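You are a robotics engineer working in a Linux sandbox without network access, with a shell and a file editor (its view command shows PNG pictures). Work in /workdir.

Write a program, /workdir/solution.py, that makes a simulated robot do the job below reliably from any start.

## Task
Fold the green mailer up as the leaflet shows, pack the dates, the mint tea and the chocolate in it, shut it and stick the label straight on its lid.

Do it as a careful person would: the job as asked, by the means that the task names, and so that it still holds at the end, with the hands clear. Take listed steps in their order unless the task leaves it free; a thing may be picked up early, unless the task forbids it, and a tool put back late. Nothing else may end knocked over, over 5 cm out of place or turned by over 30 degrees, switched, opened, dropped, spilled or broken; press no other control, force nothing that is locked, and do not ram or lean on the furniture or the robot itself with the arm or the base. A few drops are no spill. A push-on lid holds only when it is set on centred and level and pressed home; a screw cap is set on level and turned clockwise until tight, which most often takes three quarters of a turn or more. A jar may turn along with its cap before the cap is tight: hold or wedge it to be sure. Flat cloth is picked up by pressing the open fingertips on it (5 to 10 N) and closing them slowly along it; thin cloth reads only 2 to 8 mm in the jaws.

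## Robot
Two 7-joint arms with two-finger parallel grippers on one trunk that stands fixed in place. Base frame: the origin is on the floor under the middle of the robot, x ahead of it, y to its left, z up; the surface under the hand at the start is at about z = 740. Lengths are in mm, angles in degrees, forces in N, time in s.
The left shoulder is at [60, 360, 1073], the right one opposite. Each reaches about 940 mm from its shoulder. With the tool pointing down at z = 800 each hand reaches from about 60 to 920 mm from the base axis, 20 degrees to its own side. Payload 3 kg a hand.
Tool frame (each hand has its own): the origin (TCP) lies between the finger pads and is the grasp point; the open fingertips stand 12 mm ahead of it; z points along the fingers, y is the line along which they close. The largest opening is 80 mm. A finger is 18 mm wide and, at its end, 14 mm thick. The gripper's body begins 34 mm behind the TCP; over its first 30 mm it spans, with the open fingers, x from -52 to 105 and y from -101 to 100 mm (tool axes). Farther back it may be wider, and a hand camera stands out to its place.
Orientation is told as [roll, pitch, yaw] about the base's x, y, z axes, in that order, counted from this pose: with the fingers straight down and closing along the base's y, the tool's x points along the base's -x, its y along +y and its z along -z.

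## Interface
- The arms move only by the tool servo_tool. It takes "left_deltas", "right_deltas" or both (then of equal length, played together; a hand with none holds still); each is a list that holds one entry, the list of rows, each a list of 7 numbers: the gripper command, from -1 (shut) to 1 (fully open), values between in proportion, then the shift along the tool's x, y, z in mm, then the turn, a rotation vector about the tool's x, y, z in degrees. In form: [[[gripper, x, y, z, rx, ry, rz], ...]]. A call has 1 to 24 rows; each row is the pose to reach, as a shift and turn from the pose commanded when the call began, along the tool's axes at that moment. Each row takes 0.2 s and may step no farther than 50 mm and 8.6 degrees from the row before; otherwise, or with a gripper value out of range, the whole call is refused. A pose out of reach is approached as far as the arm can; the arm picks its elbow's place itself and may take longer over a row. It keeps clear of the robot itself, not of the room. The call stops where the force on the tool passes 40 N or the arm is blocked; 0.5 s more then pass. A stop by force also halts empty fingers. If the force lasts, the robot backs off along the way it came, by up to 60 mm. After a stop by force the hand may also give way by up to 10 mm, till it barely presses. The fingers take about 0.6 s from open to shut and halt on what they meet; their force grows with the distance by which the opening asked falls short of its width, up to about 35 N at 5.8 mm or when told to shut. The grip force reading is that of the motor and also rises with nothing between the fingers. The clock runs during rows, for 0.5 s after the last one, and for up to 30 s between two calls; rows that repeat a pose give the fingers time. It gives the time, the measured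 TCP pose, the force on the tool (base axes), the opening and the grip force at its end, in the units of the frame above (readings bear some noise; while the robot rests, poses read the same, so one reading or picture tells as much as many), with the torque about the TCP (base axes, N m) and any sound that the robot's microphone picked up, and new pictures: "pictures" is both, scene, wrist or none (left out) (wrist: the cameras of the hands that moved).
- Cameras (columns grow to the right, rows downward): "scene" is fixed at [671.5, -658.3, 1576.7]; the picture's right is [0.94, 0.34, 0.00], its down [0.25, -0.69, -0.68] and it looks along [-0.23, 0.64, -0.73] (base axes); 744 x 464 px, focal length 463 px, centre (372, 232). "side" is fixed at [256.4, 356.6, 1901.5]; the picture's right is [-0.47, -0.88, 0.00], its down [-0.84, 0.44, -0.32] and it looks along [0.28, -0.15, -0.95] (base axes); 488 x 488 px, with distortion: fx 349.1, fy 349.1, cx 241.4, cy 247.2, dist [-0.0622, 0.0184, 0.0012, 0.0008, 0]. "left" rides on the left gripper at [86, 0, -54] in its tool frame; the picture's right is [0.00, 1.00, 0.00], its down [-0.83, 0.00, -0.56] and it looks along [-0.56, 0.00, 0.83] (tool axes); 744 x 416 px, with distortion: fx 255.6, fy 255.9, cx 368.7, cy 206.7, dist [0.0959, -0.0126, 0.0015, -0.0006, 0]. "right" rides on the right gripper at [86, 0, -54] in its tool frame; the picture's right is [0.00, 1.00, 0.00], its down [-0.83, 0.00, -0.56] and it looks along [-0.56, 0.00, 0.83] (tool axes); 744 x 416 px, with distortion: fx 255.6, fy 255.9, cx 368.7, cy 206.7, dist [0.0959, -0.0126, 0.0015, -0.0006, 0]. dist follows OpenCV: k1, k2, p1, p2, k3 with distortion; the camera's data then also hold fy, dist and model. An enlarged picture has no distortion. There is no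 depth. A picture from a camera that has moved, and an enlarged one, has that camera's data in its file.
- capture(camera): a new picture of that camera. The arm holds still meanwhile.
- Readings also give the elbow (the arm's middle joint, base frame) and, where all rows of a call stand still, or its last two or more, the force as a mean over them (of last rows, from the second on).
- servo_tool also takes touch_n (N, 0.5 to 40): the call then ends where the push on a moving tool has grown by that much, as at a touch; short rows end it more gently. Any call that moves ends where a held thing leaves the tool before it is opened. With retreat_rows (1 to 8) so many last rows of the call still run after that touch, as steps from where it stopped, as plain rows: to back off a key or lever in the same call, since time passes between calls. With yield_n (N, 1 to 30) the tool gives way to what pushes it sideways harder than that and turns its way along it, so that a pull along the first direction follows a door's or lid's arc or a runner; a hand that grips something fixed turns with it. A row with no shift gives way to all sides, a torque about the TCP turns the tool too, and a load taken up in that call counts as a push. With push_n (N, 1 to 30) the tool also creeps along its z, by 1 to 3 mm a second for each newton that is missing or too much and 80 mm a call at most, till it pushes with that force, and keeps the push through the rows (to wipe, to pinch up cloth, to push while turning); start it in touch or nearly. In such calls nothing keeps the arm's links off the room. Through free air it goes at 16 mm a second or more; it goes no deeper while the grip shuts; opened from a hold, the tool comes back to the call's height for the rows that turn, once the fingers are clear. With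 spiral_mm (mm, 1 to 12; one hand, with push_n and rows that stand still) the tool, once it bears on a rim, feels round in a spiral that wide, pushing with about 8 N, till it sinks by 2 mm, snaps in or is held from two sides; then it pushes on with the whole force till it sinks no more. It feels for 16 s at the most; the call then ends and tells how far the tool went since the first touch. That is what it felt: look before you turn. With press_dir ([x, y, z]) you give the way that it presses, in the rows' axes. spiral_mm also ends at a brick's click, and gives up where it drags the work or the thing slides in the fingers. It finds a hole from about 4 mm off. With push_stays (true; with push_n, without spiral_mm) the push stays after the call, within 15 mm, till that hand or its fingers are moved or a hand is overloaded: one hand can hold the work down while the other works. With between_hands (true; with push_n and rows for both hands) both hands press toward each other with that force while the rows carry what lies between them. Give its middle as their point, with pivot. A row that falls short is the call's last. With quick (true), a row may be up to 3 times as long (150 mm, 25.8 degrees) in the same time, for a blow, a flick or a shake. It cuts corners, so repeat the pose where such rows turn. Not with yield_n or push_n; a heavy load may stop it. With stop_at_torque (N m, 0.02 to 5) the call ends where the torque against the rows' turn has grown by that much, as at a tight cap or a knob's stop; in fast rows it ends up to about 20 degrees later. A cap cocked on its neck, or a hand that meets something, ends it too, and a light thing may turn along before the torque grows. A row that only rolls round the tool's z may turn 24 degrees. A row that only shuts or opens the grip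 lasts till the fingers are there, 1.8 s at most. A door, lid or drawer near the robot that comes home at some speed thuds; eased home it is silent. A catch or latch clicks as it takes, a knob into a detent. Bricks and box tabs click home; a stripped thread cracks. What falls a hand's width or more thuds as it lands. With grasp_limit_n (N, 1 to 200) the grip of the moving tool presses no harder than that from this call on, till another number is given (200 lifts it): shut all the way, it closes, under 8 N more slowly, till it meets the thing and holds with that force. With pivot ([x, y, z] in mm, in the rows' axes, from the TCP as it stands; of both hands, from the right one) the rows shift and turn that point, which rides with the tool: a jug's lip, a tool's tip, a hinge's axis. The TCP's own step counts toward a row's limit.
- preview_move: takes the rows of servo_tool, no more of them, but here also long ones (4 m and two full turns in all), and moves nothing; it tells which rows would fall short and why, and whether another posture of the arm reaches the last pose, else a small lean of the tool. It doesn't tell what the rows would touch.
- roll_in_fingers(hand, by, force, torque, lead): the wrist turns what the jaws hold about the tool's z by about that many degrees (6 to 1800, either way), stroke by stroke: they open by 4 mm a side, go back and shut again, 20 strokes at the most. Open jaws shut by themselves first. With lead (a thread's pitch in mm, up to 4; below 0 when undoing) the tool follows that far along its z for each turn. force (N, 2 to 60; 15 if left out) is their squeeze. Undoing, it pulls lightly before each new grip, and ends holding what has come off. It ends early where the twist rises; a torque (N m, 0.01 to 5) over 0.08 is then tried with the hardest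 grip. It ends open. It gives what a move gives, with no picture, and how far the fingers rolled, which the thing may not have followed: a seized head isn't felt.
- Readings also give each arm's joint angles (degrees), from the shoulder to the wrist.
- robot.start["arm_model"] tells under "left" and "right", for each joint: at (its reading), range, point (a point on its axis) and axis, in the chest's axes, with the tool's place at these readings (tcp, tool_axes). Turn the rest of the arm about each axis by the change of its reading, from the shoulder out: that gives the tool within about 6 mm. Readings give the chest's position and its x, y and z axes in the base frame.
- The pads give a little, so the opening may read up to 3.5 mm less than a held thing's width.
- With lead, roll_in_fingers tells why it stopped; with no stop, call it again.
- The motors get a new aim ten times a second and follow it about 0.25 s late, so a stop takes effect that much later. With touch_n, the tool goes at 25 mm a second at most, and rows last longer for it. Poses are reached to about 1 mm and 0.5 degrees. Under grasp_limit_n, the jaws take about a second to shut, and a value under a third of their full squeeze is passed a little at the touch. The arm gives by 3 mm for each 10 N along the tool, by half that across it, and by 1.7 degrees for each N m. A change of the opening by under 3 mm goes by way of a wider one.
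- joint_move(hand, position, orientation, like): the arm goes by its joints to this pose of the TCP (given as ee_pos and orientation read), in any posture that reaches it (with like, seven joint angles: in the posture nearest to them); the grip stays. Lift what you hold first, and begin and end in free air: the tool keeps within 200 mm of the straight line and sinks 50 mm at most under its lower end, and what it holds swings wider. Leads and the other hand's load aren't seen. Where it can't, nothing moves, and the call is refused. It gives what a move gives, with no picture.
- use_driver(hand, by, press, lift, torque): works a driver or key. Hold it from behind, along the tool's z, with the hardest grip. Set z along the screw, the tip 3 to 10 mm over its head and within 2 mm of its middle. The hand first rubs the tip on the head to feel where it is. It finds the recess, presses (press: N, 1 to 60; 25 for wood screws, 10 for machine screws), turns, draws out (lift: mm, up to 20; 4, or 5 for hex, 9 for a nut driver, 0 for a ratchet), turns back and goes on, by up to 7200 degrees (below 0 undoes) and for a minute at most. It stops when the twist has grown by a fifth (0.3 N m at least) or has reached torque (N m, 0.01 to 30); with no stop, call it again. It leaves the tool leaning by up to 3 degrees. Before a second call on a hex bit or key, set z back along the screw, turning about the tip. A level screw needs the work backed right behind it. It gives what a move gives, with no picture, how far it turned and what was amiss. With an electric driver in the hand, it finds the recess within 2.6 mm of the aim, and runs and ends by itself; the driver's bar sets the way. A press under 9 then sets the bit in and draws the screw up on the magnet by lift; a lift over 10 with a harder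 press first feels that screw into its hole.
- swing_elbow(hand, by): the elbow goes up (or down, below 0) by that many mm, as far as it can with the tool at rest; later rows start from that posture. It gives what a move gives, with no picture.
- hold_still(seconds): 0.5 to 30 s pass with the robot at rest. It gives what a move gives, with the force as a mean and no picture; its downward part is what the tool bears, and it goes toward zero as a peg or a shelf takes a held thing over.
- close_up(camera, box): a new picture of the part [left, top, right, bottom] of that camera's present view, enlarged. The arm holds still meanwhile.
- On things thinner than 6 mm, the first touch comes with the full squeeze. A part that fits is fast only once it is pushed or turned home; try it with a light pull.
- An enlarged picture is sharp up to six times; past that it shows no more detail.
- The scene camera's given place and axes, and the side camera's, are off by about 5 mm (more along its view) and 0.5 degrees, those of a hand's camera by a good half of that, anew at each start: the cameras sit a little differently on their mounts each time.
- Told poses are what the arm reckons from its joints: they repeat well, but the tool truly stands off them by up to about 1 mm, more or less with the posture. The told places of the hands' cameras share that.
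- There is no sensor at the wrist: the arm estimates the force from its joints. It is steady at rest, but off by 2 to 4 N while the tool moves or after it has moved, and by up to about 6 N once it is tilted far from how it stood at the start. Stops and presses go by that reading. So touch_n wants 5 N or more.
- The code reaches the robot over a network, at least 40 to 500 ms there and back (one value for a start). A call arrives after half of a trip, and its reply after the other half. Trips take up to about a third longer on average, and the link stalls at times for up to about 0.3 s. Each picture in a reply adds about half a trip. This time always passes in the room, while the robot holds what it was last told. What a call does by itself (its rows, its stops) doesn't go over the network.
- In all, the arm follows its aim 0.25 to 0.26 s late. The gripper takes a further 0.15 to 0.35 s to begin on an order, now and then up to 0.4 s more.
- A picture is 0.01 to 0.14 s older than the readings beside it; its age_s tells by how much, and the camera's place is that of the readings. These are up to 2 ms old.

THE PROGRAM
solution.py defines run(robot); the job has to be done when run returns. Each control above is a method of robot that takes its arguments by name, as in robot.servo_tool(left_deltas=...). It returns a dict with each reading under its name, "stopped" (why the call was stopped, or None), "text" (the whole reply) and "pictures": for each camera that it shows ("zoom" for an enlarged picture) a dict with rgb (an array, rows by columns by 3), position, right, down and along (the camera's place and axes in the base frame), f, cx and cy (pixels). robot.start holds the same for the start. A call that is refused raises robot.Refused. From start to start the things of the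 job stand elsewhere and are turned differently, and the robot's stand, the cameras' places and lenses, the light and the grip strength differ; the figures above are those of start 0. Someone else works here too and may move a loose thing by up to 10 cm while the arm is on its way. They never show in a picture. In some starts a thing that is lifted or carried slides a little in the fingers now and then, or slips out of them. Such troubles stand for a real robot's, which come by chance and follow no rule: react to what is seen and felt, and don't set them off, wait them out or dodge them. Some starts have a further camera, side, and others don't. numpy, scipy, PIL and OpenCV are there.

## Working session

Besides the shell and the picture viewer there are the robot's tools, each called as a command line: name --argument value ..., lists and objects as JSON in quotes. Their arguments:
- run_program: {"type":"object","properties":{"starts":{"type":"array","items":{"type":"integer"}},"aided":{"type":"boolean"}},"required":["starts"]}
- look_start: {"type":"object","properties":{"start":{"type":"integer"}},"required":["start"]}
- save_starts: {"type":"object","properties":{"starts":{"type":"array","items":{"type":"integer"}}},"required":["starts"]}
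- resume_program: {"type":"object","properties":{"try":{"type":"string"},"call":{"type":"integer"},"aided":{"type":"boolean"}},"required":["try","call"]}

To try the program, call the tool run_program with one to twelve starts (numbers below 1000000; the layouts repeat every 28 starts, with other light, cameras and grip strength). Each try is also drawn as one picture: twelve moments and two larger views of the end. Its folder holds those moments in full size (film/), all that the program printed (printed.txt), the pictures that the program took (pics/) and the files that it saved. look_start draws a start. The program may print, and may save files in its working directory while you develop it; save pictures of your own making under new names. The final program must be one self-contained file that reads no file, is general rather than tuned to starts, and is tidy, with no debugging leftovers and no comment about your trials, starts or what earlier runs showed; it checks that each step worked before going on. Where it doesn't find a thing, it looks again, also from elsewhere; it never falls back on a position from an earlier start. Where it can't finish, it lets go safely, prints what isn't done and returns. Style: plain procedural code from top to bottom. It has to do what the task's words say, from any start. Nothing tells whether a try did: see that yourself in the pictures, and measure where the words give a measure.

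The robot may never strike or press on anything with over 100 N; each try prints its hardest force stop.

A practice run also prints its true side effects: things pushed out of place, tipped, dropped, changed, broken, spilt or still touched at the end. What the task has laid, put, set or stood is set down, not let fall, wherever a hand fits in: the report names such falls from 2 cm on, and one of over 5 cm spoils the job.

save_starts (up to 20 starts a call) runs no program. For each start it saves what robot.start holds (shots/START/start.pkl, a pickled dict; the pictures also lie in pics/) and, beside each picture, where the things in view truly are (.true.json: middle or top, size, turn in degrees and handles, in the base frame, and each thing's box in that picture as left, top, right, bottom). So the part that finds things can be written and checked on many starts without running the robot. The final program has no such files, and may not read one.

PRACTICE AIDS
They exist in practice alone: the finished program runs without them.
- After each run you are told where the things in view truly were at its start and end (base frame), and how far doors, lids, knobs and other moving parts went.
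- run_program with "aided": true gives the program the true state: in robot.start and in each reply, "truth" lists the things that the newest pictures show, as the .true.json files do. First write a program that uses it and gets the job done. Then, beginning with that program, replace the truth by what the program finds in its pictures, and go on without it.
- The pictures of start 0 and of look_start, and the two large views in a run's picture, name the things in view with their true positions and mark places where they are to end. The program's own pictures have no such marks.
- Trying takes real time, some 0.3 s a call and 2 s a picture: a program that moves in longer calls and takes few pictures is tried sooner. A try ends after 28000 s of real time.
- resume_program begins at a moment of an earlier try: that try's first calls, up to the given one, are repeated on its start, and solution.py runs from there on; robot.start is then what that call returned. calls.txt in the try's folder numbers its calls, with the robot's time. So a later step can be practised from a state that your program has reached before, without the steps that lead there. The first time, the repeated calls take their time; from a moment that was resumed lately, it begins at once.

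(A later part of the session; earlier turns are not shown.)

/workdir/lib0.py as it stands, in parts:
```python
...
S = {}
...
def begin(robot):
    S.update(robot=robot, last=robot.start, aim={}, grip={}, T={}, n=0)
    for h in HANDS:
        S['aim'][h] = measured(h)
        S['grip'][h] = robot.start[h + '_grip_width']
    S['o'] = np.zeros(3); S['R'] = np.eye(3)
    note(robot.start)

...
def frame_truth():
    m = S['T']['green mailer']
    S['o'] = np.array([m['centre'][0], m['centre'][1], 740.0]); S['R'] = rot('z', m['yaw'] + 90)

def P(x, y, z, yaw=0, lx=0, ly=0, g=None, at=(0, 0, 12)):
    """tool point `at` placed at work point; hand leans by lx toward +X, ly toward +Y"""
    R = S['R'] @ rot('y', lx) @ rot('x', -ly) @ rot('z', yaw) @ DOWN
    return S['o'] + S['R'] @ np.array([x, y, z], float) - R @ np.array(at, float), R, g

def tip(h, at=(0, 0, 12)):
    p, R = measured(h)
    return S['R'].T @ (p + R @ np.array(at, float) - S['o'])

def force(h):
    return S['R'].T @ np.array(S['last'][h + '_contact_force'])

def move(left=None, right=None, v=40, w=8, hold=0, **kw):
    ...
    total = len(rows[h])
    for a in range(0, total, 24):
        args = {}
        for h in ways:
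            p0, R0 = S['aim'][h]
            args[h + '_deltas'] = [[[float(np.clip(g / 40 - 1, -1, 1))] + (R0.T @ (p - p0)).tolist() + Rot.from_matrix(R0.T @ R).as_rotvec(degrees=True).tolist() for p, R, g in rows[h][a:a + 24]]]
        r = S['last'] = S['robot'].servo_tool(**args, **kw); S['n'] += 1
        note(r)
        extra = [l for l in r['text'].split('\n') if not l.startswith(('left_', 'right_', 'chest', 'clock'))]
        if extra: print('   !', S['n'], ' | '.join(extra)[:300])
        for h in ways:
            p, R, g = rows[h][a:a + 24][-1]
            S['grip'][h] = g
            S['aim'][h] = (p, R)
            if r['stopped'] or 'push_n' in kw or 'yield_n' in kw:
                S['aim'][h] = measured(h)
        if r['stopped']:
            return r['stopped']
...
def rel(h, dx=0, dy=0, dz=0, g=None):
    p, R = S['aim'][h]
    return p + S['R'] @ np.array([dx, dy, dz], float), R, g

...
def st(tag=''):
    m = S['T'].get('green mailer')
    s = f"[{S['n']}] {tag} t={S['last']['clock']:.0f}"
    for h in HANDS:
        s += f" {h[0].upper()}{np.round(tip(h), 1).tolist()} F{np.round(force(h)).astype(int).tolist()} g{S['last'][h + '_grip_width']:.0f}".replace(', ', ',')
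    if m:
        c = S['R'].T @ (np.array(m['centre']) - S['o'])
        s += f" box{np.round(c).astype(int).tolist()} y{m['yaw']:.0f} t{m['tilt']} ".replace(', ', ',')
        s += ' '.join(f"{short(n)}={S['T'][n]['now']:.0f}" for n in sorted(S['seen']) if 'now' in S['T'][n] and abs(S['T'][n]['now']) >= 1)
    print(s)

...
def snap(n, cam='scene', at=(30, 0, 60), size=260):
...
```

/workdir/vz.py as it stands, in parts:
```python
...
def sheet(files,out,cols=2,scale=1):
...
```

```bash
cd /workdir; cat > last.sh <<'E'
ls -d /workdir/runs/* | sort | tail -${1:-1}
E
chmod +x last.sh; R=$(./last.sh); cat $R/printed.txt; python3 -c "
from vz import *
sheet(['$R/'+n+'.png' for n in 'h0 h1 h2 h3 s1 s2'.split()],'pics/a.png')"
```

```text
   ! 1 left joints allow a turn about the tool's z of: [230.0, -100.0] | right joints allow a turn about the tool's z of: [230.0, -100.0] | head pan, tilt: [-2.0, 49.0]
(array([ 511.7,  157.6, 1052.5]), array([[-9.98719357e-01,  5.05922466e-02,  2.64902804e-04],
       [ 5.05929401e-02,  9.98705667e-01,  5.22925843e-03],
       [ 2.71050543e-20,  5.23596383e-03, -9.99986292e-01]]))
   ! 2 left joints allow a turn about the tool's z of: [140.0, -190.0] | head pan, tilt: [-2.0, 49.0]
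(array([ 511.3,  157.8, 1052.3]), array([[ 5.75639393e-02,  9.98341817e-01,  1.00468129e-04],
       [ 9.98340296e-01, -5.75640270e-02,  1.74243429e-03],
       [ 1.74532837e-03,  0.00000000e+00, -9.99998477e-01]]))
   ! 3 left joints allow a turn about the tool's z of: [150.0, -170.0] | head pan, tilt: [-2.0, 49.0]
(array([ 505.8,   57.9, 1091.9]), array([[ 5.05926318e-02,  9.98719357e-01,  1.76602318e-04],
       [ 9.98713273e-01, -5.05929401e-02,  3.48618114e-03],
       [ 3.49065142e-03,  2.16840434e-19, -9.99993908e-01]]))
   ! 4 left joints allow a turn about the tool's z of: [240.0, -80.0] | head pan, tilt: [-2.0, 49.0]
(array([ 506.1,   57.7, 1091.9]), array([[-9.98804616e-01,  4.88497698e-02,  1.74324468e-03],
       [ 4.88496954e-02,  9.98806137e-01, -8.52588889e-05],
       [-1.74532837e-03,  0.00000000e+00, -9.99998477e-01]]))
   ! 9 left joints allow a turn about the tool's z of: [180.0, -220.0] | right joints allow a turn about the tool's z of: [120.0, -300.0] | head pan, tilt: [-2.0, 49.0]
[9] above t=16 L[-0.5,164.7,61.0] F[0,0,1] g60 R[-145.8,-49.7,60.7] F[0,1,0] g0 box[0,0,1] y-93 t0 
   ! 10 left joints allow a turn about the tool's z of: [180.0, -230.0] | right joints allow a turn about the tool's z of: [120.0, -310.0] | head pan, tilt: [-2.0, 49.0]
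[10]  t=18 L[-0.2,164.7,7.7] F[1,-1,1] g60 R[-145.3,-49.6,7.6] F[0,0,0] g0 box[0,0,1] y-93 t0 
   ! 11 left joints allow a turn about the tool's z of: [180.0, -230.0] | right joints allow a turn about the tool's z of: [120.0, -310.0] | head pan, tilt: [-2.0, 49.0]
[11] z4 t=19 L[-0.0,165.2,5.4] F[0,-1,1] g60 R[-145.2,-50.1,4.2] F[-1,0,1] g0 box[0,0,1] y-93 t0 
   ! 12 left joints allow a turn about the tool's z of: [180.0, -230.0] | right joints allow a turn about the tool's z of: [120.0, -310.0] | head pan, tilt: [-2.0, 49.0]
[12] z3 t=20 L[0.1,165.2,5.2] F[0,-1,3] g60 R[-145.3,-50.4,3.4] F[0,0,1] g0 box[0,0,2] y-93 t0 
   ! 13 left joints allow a turn about the tool's z of: [180.0, -240.0] | right joints allow a turn about the tool's z of: [120.0, -310.0] | head pan, tilt: [-2.0, 49.0]
[13] z2 t=22 L[0.1,165.2,5.1] F[-1,0,6] g60 R[-145.2,-50.1,2.4] F[0,0,0] g0 box[0,0,2] y-93 t0 
   ! 14 left joints allow a turn about the tool's z of: [180.0, -240.0] | right joints allow a turn about the tool's z of: [120.0, -310.0] | head pan, tilt: [-2.0, 49.0]
[14] z1 t=23 L[0.1,165.2,5.1] F[-2,0,9] g60 R[-145.4,-50.2,1.4] F[0,0,0] g0 box[0,0,2] y-93 t0 
   ! 15 left joints allow a turn about the tool's z of: [180.0, -240.0] | right joints allow a turn about the tool's z of: [120.0, -310.0] | head pan, tilt: [-2.0, 49.0]
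[15] z0 t=24 L[0.1,165.2,5.0] F[-3,0,11] g60 R[-145.5,-50.3,0.8] F[0,0,1] g0 box[0,0,2] y-93 t0 
   ! 16 left joints allow a turn about the tool's z of: [180.0, -240.0] | right joints allow a turn about the tool's z of: [120.0, -310.0] | head pan, tilt: [-2.0, 49.0]
[16] z-1 t=26 L[0.1,165.1,4.9] F[-4,0,14] g60 R[-145.8,-50.4,-0.3] F[0,0,1] g0 box[1,0,2] y-93 t0 
   ! 17 right joints allow a turn about the tool's z of: [120.0, -310.0] | head pan, tilt: [-2.0, 49.0]
[17]  t=27 L[0.1,165.1,4.9] F[-4,0,14] g60 R[-145.3,-50.2,0.7] F[0,0,0] g0 box[1,0,2] y-93 t0 
   ! 18 right joints allow a turn about the tool's z of: [120.0, -310.0] | head pan, tilt: [-2.0, 49.0]
[18] x-137 t=28 L[0.2,165.2,4.9] F[-4,0,14] g60 R[-137.3,-49.9,1.1] F[0,1,0] g0 box[1,0,2] y-93 t0 
   ! 19 right joints allow a turn about the tool's z of: [120.0, -310.0] | head pan, tilt: [-2.0, 49.0]
[19] x-135 t=30 L[0.2,165.2,4.9] F[-4,0,14] g60 R[-135.5,-50.1,1.3] F[0,1,0] g0 box[1,0,2] y-93 t0 
   ! 20 right joints allow a turn about the tool's z of: [120.0, -300.0] | head pan, tilt: [-2.0, 49.0]
[20] x-134 t=31 L[0.2,165.2,4.9] F[-4,0,13] g60 R[-134.7,-50.0,0.4] F[0,0,0] g0 box[1,0,2] y-93 t0 
   ! 21 right joints allow a turn about the tool's z of: [120.0, -300.0] | head pan, tilt: [-2.0, 49.0]
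[21] x-133 t=32 L[0.2,165.2,4.9] F[-3,0,13] g60 R[-133.4,-49.9,0.7] F[0,0,0] g0 box[1,0,2] y-93 t0 
   ! 22 right joints allow a turn about the tool's z of: [120.0, -300.0] | head pan, tilt: [-2.0, 49.0]
[22] x-132 t=34 L[0.3,165.2,4.9] F[-3,0,13] g60 R[-132.7,-50.4,0.7] F[-1,-1,0] g0 box[1,0,2] y-93 t0 
   ! 23 right joints allow a turn about the tool's z of: [120.0, -300.0] | head pan, tilt: [-2.0, 49.0]
[23] a5 t=35 L[0.5,165.2,4.9] F[-3,0,13] g60 R[-132.3,-50.2,7.2] F[0,-1,-1] g0 box[1,0,2] y-93 t0 
   ! 24 right joints allow a turn about the tool's z of: [120.0, -300.0] | head pan, tilt: [-2.0, 49.0]
[24] a10 t=36 L[0.5,165.2,4.9] F[-2,0,13] g60 R[-131.5,-50.1,13.0] F[0,-1,-1] g0 box[1,0,2] y-93 t0 
   ! 25 right joints allow a turn about the tool's z of: [120.0, -300.0] | head pan, tilt: [-2.0, 49.0]
[25] a20 t=37 L[0.5,165.2,4.9] F[-3,0,13] g60 R[-128.1,-50.6,25.2] F[0,0,-1] g0 box[1,0,2] y-93 t0 
   ! 26 right joints allow a turn about the tool's z of: [120.0, -300.0] | head pan, tilt: [-2.0, 49.0]
[26] a30 t=39 L[0.4,165.2,4.8] F[-3,1,13] g60 R[-122.7,-50.6,36.5] F[0,1,-1] g0 box[1,0,2] y-93 t0 
   ! 27 right joints allow a turn about the tool's z of: [120.0, -300.0] | head pan, tilt: [-2.0, 49.0]
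[27] a40 t=40 L[0.4,165.2,4.8] F[-3,0,13] g60 R[-115.5,-50.4,47.4] F[0,0,-1] g0 box[1,0,2] y-93 t0 
   ! 28 right joints allow a turn about the tool's z of: [120.0, -300.0] | head pan, tilt: [-2.0, 49.0]
[28] a50 t=41 L[0.4,165.2,4.8] F[-3,1,13] g60 R[-107.1,-50.2,55.6] F[0,-1,-1] g0 box[1,0,2] y-93 t0 
   ! 30 right joints allow a turn about the tool's z of: [120.0, -300.0] | head pan, tilt: [-2.0, 49.0]
[30] a60 t=43 L[0.4,165.2,4.8] F[-3,0,13] g60 R[-98.4,-50.2,39.9] F[-1,-1,0] g0 box[1,0,2] y-93 t0 
   ! 31 right joints allow a turn about the tool's z of: [120.0, -300.0] | head pan, tilt: [-2.0, 49.0]
[31] rel t=44 L[0.4,165.2,4.8] F[-2,0,11] g60 R[-140.3,-50.6,40.7] F[0,0,0] g0 box[1,0,2] y-93 t0 
   ! 32 right joints allow a turn about the tool's z of: [120.0, -290.0] | head pan, tilt: [-2.0, 49.0]
[32] a90 t=47 L[0.5,165.2,4.8] F[-3,0,13] g60 R[-62.3,-50.4,39.9] F[0,0,-1] g0 box[1,0,2] y-93 t0 
   ! 33 right joints allow a turn about the tool's z of: [120.0, -300.0] | head pan, tilt: [-2.0, 49.0]
[33] rel t=49 L[0.5,165.1,4.8] F[-2,1,12] g60 R[-140.8,-50.3,40.6] F[0,-1,0] g0 box[1,0,2] y-93 t0 
   ! 34 right joints allow a turn about the tool's z of: [130.0, -290.0] | head pan, tilt: [-2.0, 49.0]
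[34] a120 t=52 L[0.5,165.1,4.8] F[-2,0,12] g60 R[-39.3,-50.6,39.7] F[-1,1,0] g0 box[1,0,2] y-93 t0 
   ! 35 right joints allow a turn about the tool's z of: [120.0, -300.0] | head pan, tilt: [-2.0, 49.0]
[35] rel t=55 L[0.6,165.1,4.8] F[-2,0,13] g60 R[-140.5,-50.4,40.2] F[0,-1,-1] g0 box[1,0,2] y-93 t0 
   ! 36 right joints allow a turn about the tool's z of: [130.0, -290.0] | head pan, tilt: [-2.0, 49.0]
[36] a140 t=59 L[0.6,165.1,4.8] F[-2,0,12] g60 R[-14.4,-50.1,40.2] F[0,0,0] g0 box[1,0,2] y-93 t0 
   ! 37 right joints allow a turn about the tool's z of: [120.0, -300.0] | head pan, tilt: [-2.0, 49.0]
[37] rel t=61 L[0.6,165.1,4.9] F[-2,1,12] g60 R[-140.1,-50.7,40.3] F[1,0,-1] g0 box[1,0,2] y-93 t0 
   ! 38 right joints allow a turn about the tool's z of: [120.0, -300.0] | head pan, tilt: [-2.0, 49.0]
[38] wait t=67 L[0.7,165.1,4.8] F[-2,0,12] g60 R[-139.9,-50.7,40.1] F[1,-1,-1] g0 box[1,0,2] y-93 t0 
```

View /workdir/pics/a.png

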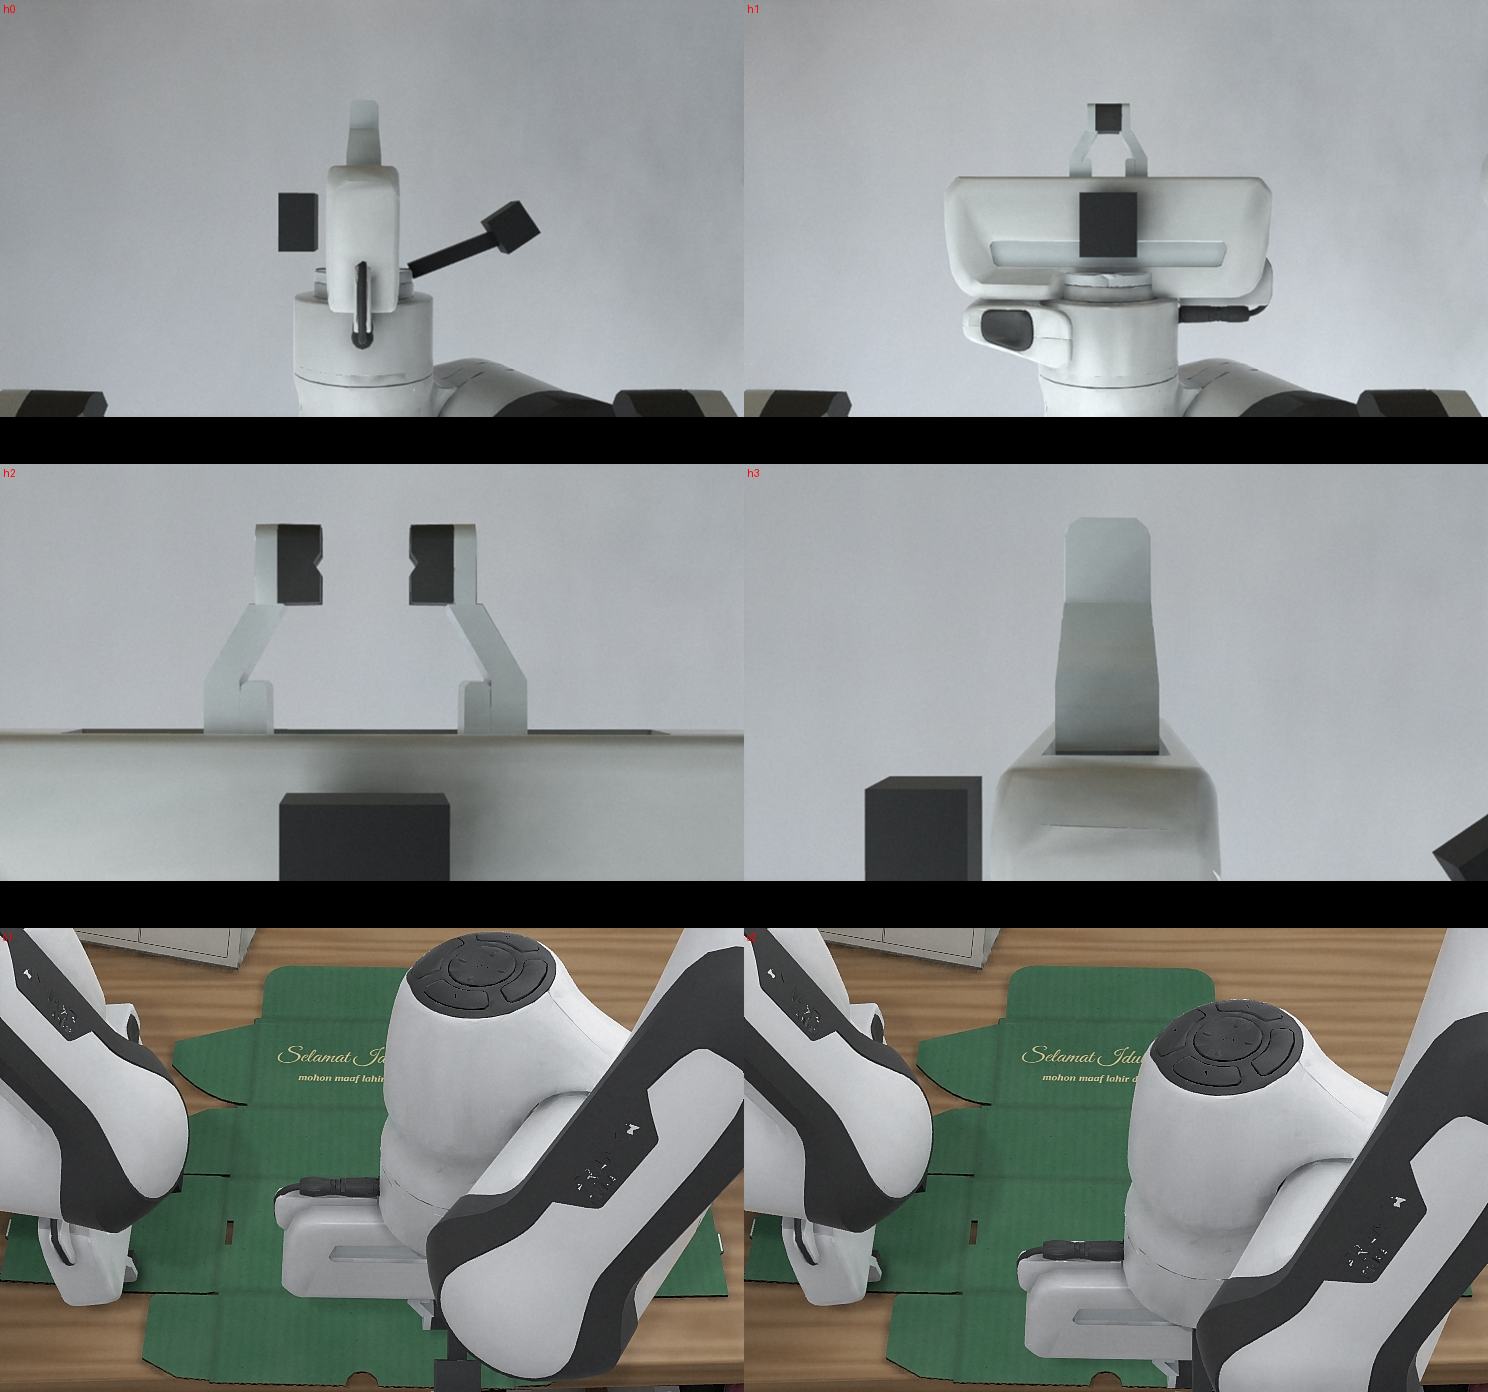

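```bash
cd /workdir; python3 - <<'E'
s=open('lib0.py').read()
s=s.replace("S = {}\n","S = {}\nLOG = open('log.txt', 'w', buffering=1)\ndef log(*a):\n    print(*a, file=LOG)\n",1)
s=s.replace("('left_', 'right_', 'chest', 'clock')","('left_', 'right_', 'chest', 'clock', 'left joints', 'right joints', 'head pan')").replace("print('   !'","log('   !'").replace("    print(s)","    log(s)")
open('lib0.py','w').write(s)
E
cat > show.sh <<'E'
#!/bin/bash
# usage: show.sh [scale cols names...] : log of last run + contact sheet pics/a.png
cd /workdir; R=$(./last.sh); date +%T; echo $R; cat $R/log.txt
python3 - "$R" "$@" <<'P'
import sys,glob,os
from vz import *
R=sys.argv[1]; sc=float(sys.argv[2]) if len(sys.argv)>2 else 0.6; c=int(sys.argv[3]) if len(sys.argv)>3 else 3
fs=[f'{R}/{n}.png' for n in sys.argv[4:]] or sorted(f for f in glob.glob(R+'/*.png') if 'film' not in f)
if fs: sheet(fs,'pics/a.png',min(c,len(fs)),sc)
P
E
chmod +x show.sh
cat > exp/e2.py <<'E'
def run(robot):
    begin(robot); frame_truth()
    move(left=P(0,160,60,-90,ly=10,g=60), right=P(-145,-30,60,90,g=0),v=50,w=8.5)
    move(left=P(0,160,8,-90,ly=10), right=P(-145,-30,8,90))
    move(left=P(0,160,0,-90,ly=10), right=P(-145,-30,-3,90),hold=2); st('table')
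    z0=tip('right')[2]+0.6
    move(right=P(-145,-30,z0,90))
    for x in (-137,-135.5,-134.5):
        move(right=P(x,-30,z0,90),hold=2); st(f'x{x}')
        if force('right')[0]<-4: break
    r=-x-51.3-14
    for aa in ((2,5),(10,15,20),(25,30,35,40),(45,50,55,60)):
        move(right=[P(-51.3-14-r*np.cos(np.radians(a)),-30,z0+r*np.sin(np.radians(a)),90) for a in aa],v=7); st(f'a{aa[-1]}')
    snap('s1')
    move(right=P(-150,-30,62,90),v=15); st(f'rel')
    move(right=[P(-150,-30,62,0),P(-150,-30,10,0)])
    move(right=[P(-115,-30,10,0),P(-95,-30,35,0)],v=8); st()
    for a in (90,110,130,150):
        z=35
        move(right=P(-51.3-1.5-8-(z/np.tan(np.radians(a))),-30,z),v=12); st(f'a{a}')
        move(right=P(-125,-30,z),v=20); st(f'rel')
    move(right=P(-125,-30,z),hold=15); st(f'wait')
    snap('s2')
E
cat lib0.py exp/e2.py > solution.py
```

```text
(no output)
```

run_program --starts '[4]' --aided true

```text
start 4: the program ran to its end; ended at 40 s after 25 calls; force stops 1, the hardest at 40 N; side effects: parcel left side is still touched; picture: runs/006_start4/film.png
truly, at the start (base frame, mm): green mailer middle [580.0, -25.0, 741.0], turned -110.0 degrees; dates middle [539.0, 414.0, 757.0], turned 74.0 degrees; green mailer inside top [584.0, -26.0, 743.0], turned -110.0 degrees; mint tea middle [621.0, 391.0, 757.0], turned 74.0 degrees; chocolate middle [702.0, 367.0, 757.0], turned 74.0 degrees; label middle [573.0, -372.0, 815.0], turned -103.0 degrees; green mailer right back ear middle [619.0, -170.0, 741.0], turned to 0.0 degrees (shut 90.0, open 0.0); green mailer right lid wing middle [702.0, -196.0, 741.0], turned to 0.0 degrees (shut 90.0, open 0.0); green mailer back wall middle [663.0, -55.0, 741.0], turned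 to -0.0 degrees (shut 90.0, open 0.0); green mailer right outer wall middle [532.0, -156.0, 741.0], turned to -0.0 degrees (shut 90.0, open 0.0); green mailer lid middle [744.0, -85.0, 741.0], turned to -0.0 degrees (shut 90.0, open 0.0); green mailer right wall top middle [518.0, -193.0, 741.0], turned to 0.0 degrees (shut 90.0, open 0.0); green mailer right inner wall middle [505.0, -230.0, 741.0], turned to 0.0 degrees (shut 90.0, open 0.0); green mailer tuck flap middle [822.0, -114.0, 741.0], turned to -0.0 degrees (shut 90.0, open 0.0); green mailer right front ear middle [457.0, -110.0, 741.0], turned to -0.0 degrees (shut 90.0, open 0.0); beige work board middle [621.0, 391.0, 744.0], turned 74.0 degrees
truly, at the end (base frame, mm): green mailer middle [584.0, -25.0, 742.0], turned -110.0 degrees; dates middle [539.0, 414.0, 757.0], turned 74.0 degrees; green mailer inside top [588.0, -26.0, 743.0], turned -110.0 degrees; mint tea middle [621.0, 391.0, 757.0], turned 74.0 degrees; chocolate middle [702.0, 367.0, 757.0], turned 74.0 degrees; label middle [573.0, -372.0, 815.0], turned -103.0 degrees; green mailer left wall top middle [645.0, 144.0, 742.0], turned to 0.8 degrees (shut 90.0, open 0.0); green mailer left outer wall middle [632.0, 106.0, 741.0], turned to -0.0 degrees (shut 90.0, open 0.0); green mailer left inner wall middle [659.0, 181.0, 742.0], turned to -0.0 degrees (shut 90.0, open 0.0); green mailer front wall middle [501.0, 5.0, 742.0], turned to 0.0 degrees (shut 90.0, open 0.0); green mailer left front ear middle [545.0, 120.0, 742.0], turned to 0.0 degrees (shut 90.0, open 0.0); green mailer left back ear middle [707.0, 61.0, 742.0], turned to 0.0 degrees (shut 90.0, open 0.0); green mailer right front ear middle [461.0, -111.0, 742.0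], turned to 0.0 degrees (shut 90.0, open 0.0); green mailer right outer wall middle [536.0, -157.0, 742.0], turned to 0.0 degrees (shut 90.0, open 0.0); green mailer left lid wing middle [788.0, 27.0, 742.0], turned to 0.0 degrees (shut 90.0, open 0.0); green mailer back wall middle [667.0, -55.0, 742.0], turned to -0.0 degrees (shut 90.0, open 0.0)
truly, parts that move: green mailer right back ear turns from 90 (shut) to 0 (open) degrees: 0 at the start, 0 to 0 on the way, 0 at the end; green mailer right lid wing turns from 90 (shut) to 0 (open) degrees: 0 at the start, 0 to 0 on the way, 0 at the end; green mailer back wall turns from 90 (shut) to 0 (open) degrees: -0 at the start, -0 to -0 on the way, -0 at the end; green mailer right outer wall turns from 90 (shut) to 0 (open) degrees: -0 at the start, -0 to -0 on the way, 0 at the end; green mailer lid turns from 90 (shut) to 0 (open) degrees: -0 at the start, -0 to -0 on the way, -0 at the end; green mailer right wall top turns from 90 (shut) to 0 (open) degrees: 0 at the start, 0 to 0 on the way, -0 at the end; green mailer right inner wall turns from 90 (shut) to 0 (open) degrees: 0 at the start, 0 to 0 on the way, 0 at the end; green mailer tuck flap turns from 90 (shut) to 0 (open) degrees: -0 at the start, -0 to -0 on the way, -0 at the end
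```

```bash
cd /workdir; ./show.sh
```

```text
11:16:17
/workdir/runs/006_start4
   ! 3 stops so far: 1, the hardest at 40 N | stopped in row 3 (right hand): the force on the tool passed its limit at 40 N (the readings are from after the stop); the commanded pose is now the measured one
[3] table t=5 L[0.9,159.4,4.8] F[-1,-1,2] g60 R[-144.4,-30.3,0.4] F[-1,2,0] g4 box[1,0,1] y-110 t0 
   ! 4 stops so far: 1, the hardest at 40 N
   ! 5 stops so far: 1, the hardest at 40 N
[5] x-137 t=7 L[0.8,159.5,4.9] F[0,-1,1] g60 R[-138.1,-30.6,0.7] F[-3,2,-1] g0 box[1,0,2] y-110 t0 
   ! 6 stops so far: 1, the hardest at 40 N
[6] x-135.5 t=8 L[0.9,159.4,4.9] F[0,-1,1] g60 R[-136.3,-30.5,0.8] F[-2,2,-1] g0 box[3,1,2] y-110 t0 
   ! 7 stops so far: 1, the hardest at 40 N
[7] x-134.5 t=10 L[0.9,159.4,4.9] F[0,-1,1] g60 R[-135.3,-30.3,0.8] F[-3,2,-1] g0 box[4,1,2] y-110 t0 
   ! 8 stops so far: 1, the hardest at 40 N
[8] a5 t=11 L[0.8,159.4,4.9] F[0,-1,1] g60 R[-135.4,-31.0,7.3] F[-3,2,-2] g0 box[4,1,2] y-110 t0 
   ! 9 stops so far: 1, the hardest at 40 N
[9] a20 t=12 L[0.8,159.4,4.9] F[0,-1,2] g60 R[-130.9,-30.9,23.8] F[-2,3,-4] g0 box[4,1,2] y-110 t0 
   ! 10 stops so far: 1, the hardest at 40 N
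[10] a40 t=13 L[0.8,159.4,4.9] F[0,-1,0] g60 R[-119.0,-30.4,45.4] F[-2,2,-2] g0 box[4,1,2] y-110 t0 
   ! 11 stops so far: 1, the hardest at 40 N
[11] a60 t=15 L[0.8,159.4,4.9] F[-1,-1,1] g60 R[-100.6,-30.7,60.7] F[-2,2,-2] g0 box[4,1,2] y-110 t0 
   ! 13 stops so far: 1, the hardest at 40 N
[13] rel t=16 L[0.9,159.4,4.9] F[-1,-1,1] g60 R[-150.5,-30.4,62.4] F[-2,2,-2] g0 box[4,1,2] y-110 t0 
   ! 14 stops so far: 1, the hardest at 40 N
   ! 15 stops so far: 1, the hardest at 40 N
[15]  t=22 L[0.8,159.4,4.9] F[-1,-1,0] g60 R[-95.5,-30.3,35.0] F[-2,1,-2] g0 box[4,1,2] y-110 t0 
   ! 16 stops so far: 1, the hardest at 40 N
[16] a90 t=23 L[0.8,159.4,4.9] F[-1,0,1] g60 R[-61.6,-30.6,34.5] F[-3,0,-1] g0 box[4,1,2] y-110 t0 
   ! 17 stops so far: 1, the hardest at 40 N
[17] rel t=25 L[0.8,159.4,4.9] F[-1,-1,0] g60 R[-125.6,-30.7,34.9] F[0,-1,-1] g0 box[4,1,2] y-110 t0 
   ! 18 stops so far: 1, the hardest at 40 N
[18] a110 t=27 L[0.9,159.3,4.9] F[0,-1,0] g60 R[-48.4,-30.1,34.2] F[-2,0,-2] g0 box[4,1,2] y-110 t0 
   ! 19 stops so far: 1, the hardest at 40 N
[19] rel t=28 L[0.8,159.4,4.9] F[-1,-1,0] g60 R[-125.6,-30.9,35.3] F[-2,1,-3] g0 box[4,1,2] y-110 t0 
   ! 20 stops so far: 1, the hardest at 40 N
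[20] a130 t=30 L[0.8,159.4,4.9] F[-1,0,0] g60 R[-32.8,-30.1,33.9] F[-3,2,-3] g0 box[4,1,2] y-110 t0 
   ! 21 stops so far: 1, the hardest at 40 N
[21] rel t=32 L[1.0,159.4,4.9] F[0,-1,-2] g60 R[-125.7,-30.5,34.7] F[-1,1,-2] g0 box[4,1,2] y-110 t0 
   ! 22 stops so far: 1, the hardest at 40 N
[22] a150 t=34 L[0.8,159.4,4.9] F[-1,-3,0] g60 R[-1.2,-30.2,33.8] F[-3,2,-1] g0 box[4,1,2] y-110 t0 
   ! 23 stops so far: 1, the hardest at 40 N
[23] rel t=36 L[0.8,159.4,4.9] F[-1,-1,0] g60 R[-125.5,-30.3,34.9] F[-2,1,-1] g0 box[4,1,2] y-110 t0 
   ! 24 stops so far: 1, the hardest at 40 N
[24] wait t=40 L[0.8,159.4,4.9] F[-1,-1,0] g60 R[-125.9,-30.6,34.6] F[-2,1,-1] g0 box[4,1,2] y-110 t0 
```

View /workdir/pics/a.png

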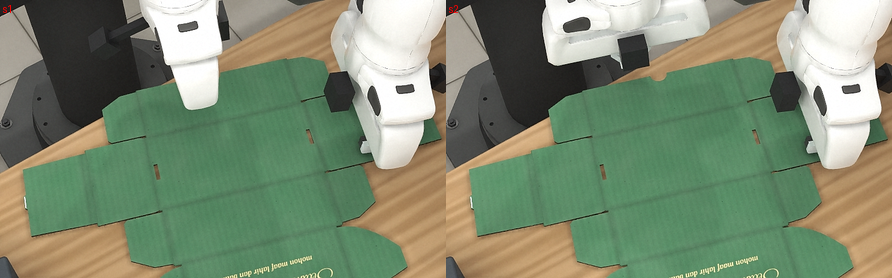

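```bash
cd /workdir; sed -i "s/'head pan')/'head pan', 'stops so far')/" lib0.py; cat >> lib0.py <<'E'

def touch(h, dx=0, dy=0, dz=-12, n=6, v=2):
    return move(**{h: rel(h, dx, dy, dz)}, v=v, touch_n=n)
E
cat > exp/e2.py <<'E'
def run(robot):
    begin(robot); frame_truth()
    move(left=P(0,160,60,-90,ly=10,g=60), right=P(-145,-30,60,90,g=0),v=50,w=8.5)
    move(left=P(0,160,9,-90,ly=10), right=P(-145,-30,5,90))
    touch('right'); st('table')
    z0=tip('right')[2]+0.6
    move(right=P(-141,-30,z0,90))
    touch('left'); st('card')
    move(left=rel('left',dz=-5),v=2,hold=2); st('press')
    for x in (-139,-138,-137,-136):
        move(right=P(x,-30,z0,90),hold=2,v=1); st(f'x{x}')
        if force('right')[0]<-6: break
    r=-x-51.3-15
    for aa in ((2,5),(10,15,20),(25,30,35,40),(45,50,55,60)):
        move(right=[P(-51.3-15-r*np.cos(np.radians(a)),-30,z0+r*np.sin(np.radians(a)),90) for a in aa],v=7); st(f'a{aa[-1]}')
    snap('s1')
    if S['T']['green mailer front wall']['now']<20: return
    move(right=P(-150,-30,62,90),v=15); st(f'rel')
    move(right=[P(-150,-30,62,0),P(-150,-30,10,0)])
    move(right=[P(-115,-30,10,0),P(-95,-30,35,0)],v=8); st()
    for a in (90,110,130,150):
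        z=35
        move(right=P(-51.3-1.5-8-(z/np.tan(np.radians(a))),-30,z),v=12); st(f'a{a}')
        move(right=P(-125,-30,z),v=20); st(f'rel')
    move(right=P(-125,-30,z),hold=15); st(f'wait')
    snap('s2')
E
cat lib0.py exp/e2.py > solution.py
```

```text
(no output)
```

run_program --starts '[4]' --aided true

```text
start 4: the program ran to its end; ended at 19 s after 15 calls; force stops 0; side effects: parcel left side is still touched; picture: runs/007_start4/film.png
truly, at the start (base frame, mm): green mailer middle [580.0, -25.0, 741.0], turned -110.0 degrees; dates middle [539.0, 414.0, 757.0], turned 74.0 degrees; green mailer inside top [584.0, -26.0, 743.0], turned -110.0 degrees; mint tea middle [621.0, 391.0, 757.0], turned 74.0 degrees; chocolate middle [702.0, 367.0, 757.0], turned 74.0 degrees; label middle [573.0, -372.0, 815.0], turned -103.0 degrees; green mailer right back ear middle [619.0, -170.0, 741.0], turned to 0.0 degrees (shut 90.0, open 0.0); green mailer right lid wing middle [702.0, -196.0, 741.0], turned to 0.0 degrees (shut 90.0, open 0.0); green mailer back wall middle [663.0, -55.0, 741.0], turned to -0.0 degrees (shut 90.0, open 0.0); green mailer right outer wall middle [532.0, -156.0, 741.0], turned to -0.0 degrees (shut 90.0, open 0.0); green mailer lid middle [744.0, -85.0, 741.0], turned to -0.0 degrees (shut 90.0, open 0.0); green mailer right wall top middle [518.0, -193.0, 741.0], turned to 0.0 degrees (shut 90.0, open 0.0); green mailer right inner wall middle [505.0, -230.0, 741.0], turned to 0.0 degrees (shut 90.0, open 0.0); green mailer tuck flap middle [822.0, -114.0, 741.0], turned to -0.0 degrees (shut 90.0, open 0.0); green mailer right front ear middle [457.0, -110.0, 741.0], turned to -0.0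 degrees (shut 90.0, open 0.0); beige work board middle [621.0, 391.0, 744.0], turned 74.0 degrees
truly, at the end (base frame, mm): green mailer middle [582.0, -25.0, 742.0], turned -110.0 degrees; dates middle [539.0, 414.0, 757.0], turned 74.0 degrees; green mailer inside top [585.0, -26.0, 743.0], turned -110.0 degrees; mint tea middle [621.0, 391.0, 757.0], turned 74.0 degrees; chocolate middle [702.0, 367.0, 757.0], turned 74.0 degrees; label middle [573.0, -372.0, 815.0], turned -103.0 degrees; green mailer left wall top middle [643.0, 144.0, 741.0], turned to 0.4 degrees (shut 90.0, open 0.0); green mailer left outer wall middle [630.0, 106.0, 741.0], turned to -0.0 degrees (shut 90.0, open 0.0); green mailer left inner wall middle [657.0, 180.0, 742.0], turned to -0.0 degrees (shut 90.0, open 0.0); green mailer front wall middle [499.0, 5.0, 742.0], turned to 0.3 degrees (shut 90.0, open 0.0); green mailer left front ear middle [542.0, 120.0, 742.0], turned to 0.0 degrees (shut 90.0, open 0.0); green mailer left back ear middle [705.0, 61.0, 742.0], turned to 0.0 degrees (shut 90.0, open 0.0); green mailer right front ear middle [458.0, -111.0, 742.0], turned to 0.0 degrees (shut 90.0, open 0.0); green mailer right outer wall middle [534.0, -157.0, 742.0], turned to 0.0 degrees (shut 90.0, open 0.0); green mailer left lid wing middle [785.0, 27.0, 741.0], turned to 0.0 degrees (shut 90.0, open 0.0); green mailer back wall middle [664.0, -55.0, 742.0], turned to -0.0 degrees (shut 90.0, open 0.0)
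truly, parts that move: green mailer right back ear turns from 90 (shut) to 0 (open) degrees: 0 at the start, 0 to 0 on the way, 0 at the end; green mailer right lid wing turns from 90 (shut) to 0 (open) degrees: 0 at the start, 0 to 0 on the way, 0 at the end; green mailer back wall turns from 90 (shut) to 0 (open) degrees: -0 at the start, -0 to -0 on the way, -0 at the end; green mailer right outer wall turns from 90 (shut) to 0 (open) degrees: -0 at the start, -0 to -0 on the way, 0 at the end; green mailer lid turns from 90 (shut) to 0 (open) degrees: -0 at the start, -0 to -0 on the way, -0 at the end; green mailer right wall top turns from 90 (shut) to 0 (open) degrees: 0 at the start, 0 to 0 on the way, 0 at the end; green mailer right inner wall turns from 90 (shut) to 0 (open) degrees: 0 at the start, 0 to 0 on the way, 0 at the end; green mailer tuck flap turns from 90 (shut) to 0 (open) degrees: -0 at the start, -0 to -0 on the way, -0 at the end
```

```bash
cd /workdir; ./show.sh
```

```text
11:18:13
/workdir/runs/007_start4
   ! 3 stopped in row 4 (right hand): the force on the tool changed by as much as was asked; the commanded pose now lies on the row's line, as far along as the tool got
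[3] table t=6 L[0.3,159.2,8.6] F[0,-1,-1] g60 R[-145.6,-30.3,0.8] F[-2,0,-1] g0 box[0,0,1] y-110 t0 
   ! 5 stopped in row 5 (left hand): the force on the tool changed by as much as was asked; the commanded pose now lies on the row's line, as far along as the tool got
[5] card t=8 L[0.2,159.3,5.0] F[-1,0,1] g60 R[-141.3,-29.6,0.6] F[-2,0,-2] g0 box[0,0,2] y-110 t0 
[6] press t=10 L[0.4,159.3,4.7] F[-6,-1,12] g60 R[-141.5,-29.6,0.8] F[-3,0,-2] g0 box[0,0,1] y-110 t0 
[7] x-139 t=11 L[0.5,159.3,4.7] F[-5,0,12] g60 R[-139.1,-29.6,0.9] F[-3,1,-2] g0 box[1,0,1] y-110 t0 
[8] x-138 t=12 L[0.5,159.3,4.7] F[-5,0,12] g60 R[-138.3,-29.9,1.0] F[-2,1,-3] g0 box[1,0,1] y-110 t0 
[9] x-137 t=13 L[0.6,159.4,4.7] F[-5,-1,11] g60 R[-137.2,-29.6,1.2] F[-3,1,-3] g0 box[1,0,2] y-110 t0 
[10] x-136 t=14 L[0.8,159.2,4.6] F[-4,-1,11] g60 R[-136.5,-29.9,0.7] F[-3,1,-2] g0 box[2,1,2] y-110 t0 
[11] a5 t=15 L[0.8,159.2,4.6] F[-3,-1,10] g60 R[-136.4,-30.2,6.7] F[-2,1,-2] g0 box[2,1,2] y-110 t0 
[12] a20 t=16 L[0.8,159.2,4.6] F[-3,-1,10] g60 R[-132.4,-29.6,24.9] F[-3,1,-2] g0 box[2,1,2] y-110 t0 
[13] a40 t=18 L[0.9,159.2,4.6] F[-4,-1,11] g60 R[-120.5,-29.7,45.7] F[-3,1,-1] g0 box[2,1,2] y-110 t0 
[14] a60 t=19 L[0.9,159.2,4.6] F[-4,-1,11] g60 R[-101.8,-29.8,61.4] F[-2,-1,-1] g0 box[2,1,2] y-110 t0 
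```

```bash
cd /workdir; python3 - <<'E'
s=open('lib0.py').read()
s=s.replace("if extra: log('   !', S['n'], ' | '.join(extra)[:300])","if extra and 'as much as was asked' not in extra[0]: log('   !', S['n'], ' | '.join(extra)[:200])")
s+='''
def ang(n):
    return S['T']['green mailer ' + n]['now']
def cs(a):
    return np.cos(np.radians(a)), np.sin(np.radians(a))
'''
open('lib0.py','w').write(s)
E
cat > exp/e2.py <<'E'
def run(robot):
    begin(robot); frame_truth()
    move(left=P(0,160,60,-90,ly=10,g=60), right=P(-145,0,60,90,g=0),v=50,w=8.5)
    move(left=P(0,160,9,-90,ly=10), right=P(-145,0,5,90))
    touch('right'); st('table')
    z0=tip('right')[2]+0.3
    move(right=P(-143,0,z0+3,90))
    touch('left'); st('card')
    move(left=rel('left',dx=-2,dz=-8),v=2,hold=2); st('press')
    best=None
    for name,kw,dz in (('outer',dict(yaw=90,g=0,at=(0,14,12)),0),('pad',dict(yaw=90,g=80,lx=-4,at=(0,40,12)),1),('xside',dict(yaw=0,g=0,at=(-8,0,12)),0)):
        if name=='outer': kw['at']=(0,-14,12)
        for pre in (2,5):
            move(right=P(-130,-0,15,**kw))
            move(right=P(-130,0,z0+dz,**kw),v=4)
            r=73-pre
            move(right=P(-51.3-r,0,z0+dz,**kw),hold=2,v=2); st(f'{name} {pre}')
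            move(right=[P(-51.3-r*cs(a)[0],0,z0+dz+r*cs(a)[1],**kw) for a in (3,6,10)],v=7,hold=2); st('  10')
            if ang('front wall')>5 and best is None: best=(kw,dz,r)
            move(right=P(-130,0,15,**kw)); st('  off')
    if best is None: return
    kw,dz,r=best
    move(right=P(-130,0,15,**kw))
    move(right=P(-130,0,z0+dz,**kw),v=4)
    move(right=P(-51.3-r,0,z0+dz,**kw),hold=2,v=2)
    for aa in ((2,5,10,15,20),(25,30,35,40),(45,50,55,60)):
        move(right=[P(-51.3-r*cs(a)[0],0,z0+dz+r*cs(a)[1],**kw) for a in aa],v=7); st(f'a{aa[-1]}')
    snap('s1')
    if S['T']['green mailer front wall']['now']<20: return
    move(right=P(-150,-30,82,90),v=15); st(f'rel')
    move(right=[P(-150,-30,82,0,g=0),P(-150,-30,8,0)])
    move(right=[P(-115,-30,8,0),P(-95,-30,35,0)],v=8); st()
    for a in (90,110,130,150):
        z=35
        move(right=P(-51.3-1.5-8-(z/np.tan(np.radians(a))),-30,z),v=12); st(f'a{a}')
        move(right=P(-125,-30,z),v=20); st(f'rel')
    move(right=P(-125,-30,z),hold=15); st(f'wait')
    snap('s2')
E
cat lib0.py exp/e2.py > solution.py
```

```text
(no output)
```

run_program --starts '[4]' --aided true

```text
start 4: the program ran to its end; ended at 58 s after 43 calls; force stops 0; side effects: parcel left side is still touched; picture: runs/008_start4/film.png
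truly, at the start (base frame, mm): green mailer middle [580.0, -25.0, 741.0], turned -110.0 degrees; dates middle [539.0, 414.0, 757.0], turned 74.0 degrees; green mailer inside top [584.0, -26.0, 743.0], turned -110.0 degrees; mint tea middle [621.0, 391.0, 757.0], turned 74.0 degrees; chocolate middle [702.0, 367.0, 757.0], turned 74.0 degrees; label middle [573.0, -372.0, 815.0], turned -103.0 degrees; green mailer right back ear middle [619.0, -170.0, 741.0], turned to 0.0 degrees (shut 90.0, open 0.0); green mailer right lid wing middle [702.0, -196.0, 741.0], turned to 0.0 degrees (shut 90.0, open 0.0); green mailer back wall middle [663.0, -55.0, 741.0], turned to -0.0 degrees (shut 90.0, open 0.0); green mailer right outer wall middle [532.0, -156.0, 741.0], turned to -0.0 degrees (shut 90.0, open 0.0); green mailer lid middle [744.0, -85.0, 741.0], turned to -0.0 degrees (shut 90.0, open 0.0); green mailer right wall top middle [518.0, -193.0, 741.0], turned to 0.0 degrees (shut 90.0, open 0.0); green mailer right inner wall middle [505.0, -230.0, 741.0], turned to 0.0 degrees (shut 90.0, open 0.0); green mailer tuck flap middle [822.0, -114.0, 741.0], turned to -0.0 degrees (shut 90.0, open 0.0); green mailer right front ear middle [457.0, -110.0, 741.0], turned to -0.0 degrees (shut 90.0, open 0.0); beige work board middle [621.0, 391.0, 744.0], turned 74.0 degrees
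truly, at the end (base frame, mm): green mailer middle [584.0, -26.0, 742.0], turned -109.0 degrees; dates middle [539.0, 414.0, 757.0], turned 74.0 degrees; green mailer inside top [588.0, -27.0, 743.0], turned -109.0 degrees; mint tea middle [621.0, 391.0, 757.0], turned 74.0 degrees; chocolate middle [702.0, 367.0, 757.0], turned 74.0 degrees; label middle [573.0, -372.0, 815.0], turned -103.0 degrees; green mailer left wall top middle [643.0, 144.0, 741.0], turned to 0.9 degrees (shut 90.0, open 0.0); green mailer left outer wall middle [630.0, 107.0, 741.0], turned to -0.1 degrees (shut 90.0, open 0.0); green mailer left inner wall middle [656.0, 181.0, 742.0], turned to -0.0 degrees (shut 90.0, open 0.0); green mailer front wall middle [501.0, 3.0, 742.0], turned to 0.3 degrees (shut 90.0, open 0.0); green mailer left front ear middle [543.0, 119.0, 742.0], turned to 1.4 degrees (shut 90.0, open 0.0); green mailer left back ear middle [706.0, 62.0, 742.0], turned to 1.3 degrees (shut 90.0, open 0.0); green mailer right front ear middle [462.0, -113.0, 742.0], turned to -0.0 degrees (shut 90.0, open 0.0); green mailer left lid wing middle [787.0, 29.0, 742.0], turned to 1.3 degrees (shut 90.0, open 0.0); green mailer back wall middle [667.0, -55.0, 742.0], turned to -0.0 degrees (shut 90.0, open 0.0); green mailer right outer wall middle [538.0, -158.0, 742.0], turned to 0.0 degrees (shut 90.0, open 0.0)
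truly, parts that move: green mailer right back ear turns from 90 (shut) to 0 (open) degrees: 0 at the start, 0 to 0 on the way, 0 at the end; green mailer right lid wing turns from 90 (shut) to 0 (open) degrees: 0 at the start, 0 to 0 on the way, 0 at the end; green mailer back wall turns from 90 (shut) to 0 (open) degrees: -0 at the start, -0 to -0 on the way, -0 at the end; green mailer right outer wall turns from 90 (shut) to 0 (open) degrees: -0 at the start, -0 to 0.1 on the way, 0 at the end; green mailer lid turns from 90 (shut) to 0 (open) degrees: -0 at the start, -0 to -0 on the way, -0 at the end; green mailer right wall top turns from 90 (shut) to 0 (open) degrees: 0 at the start, 0 to 0 on the way, 0 at the end; green mailer right inner wall turns from 90 (shut) to 0 (open) degrees: 0 at the start, 0 to 0 on the way, 0 at the end; green mailer tuck flap turns from 90 (shut) to 0 (open) degrees: -0 at the start, -0 to -0 on the way, -0 at the end
```

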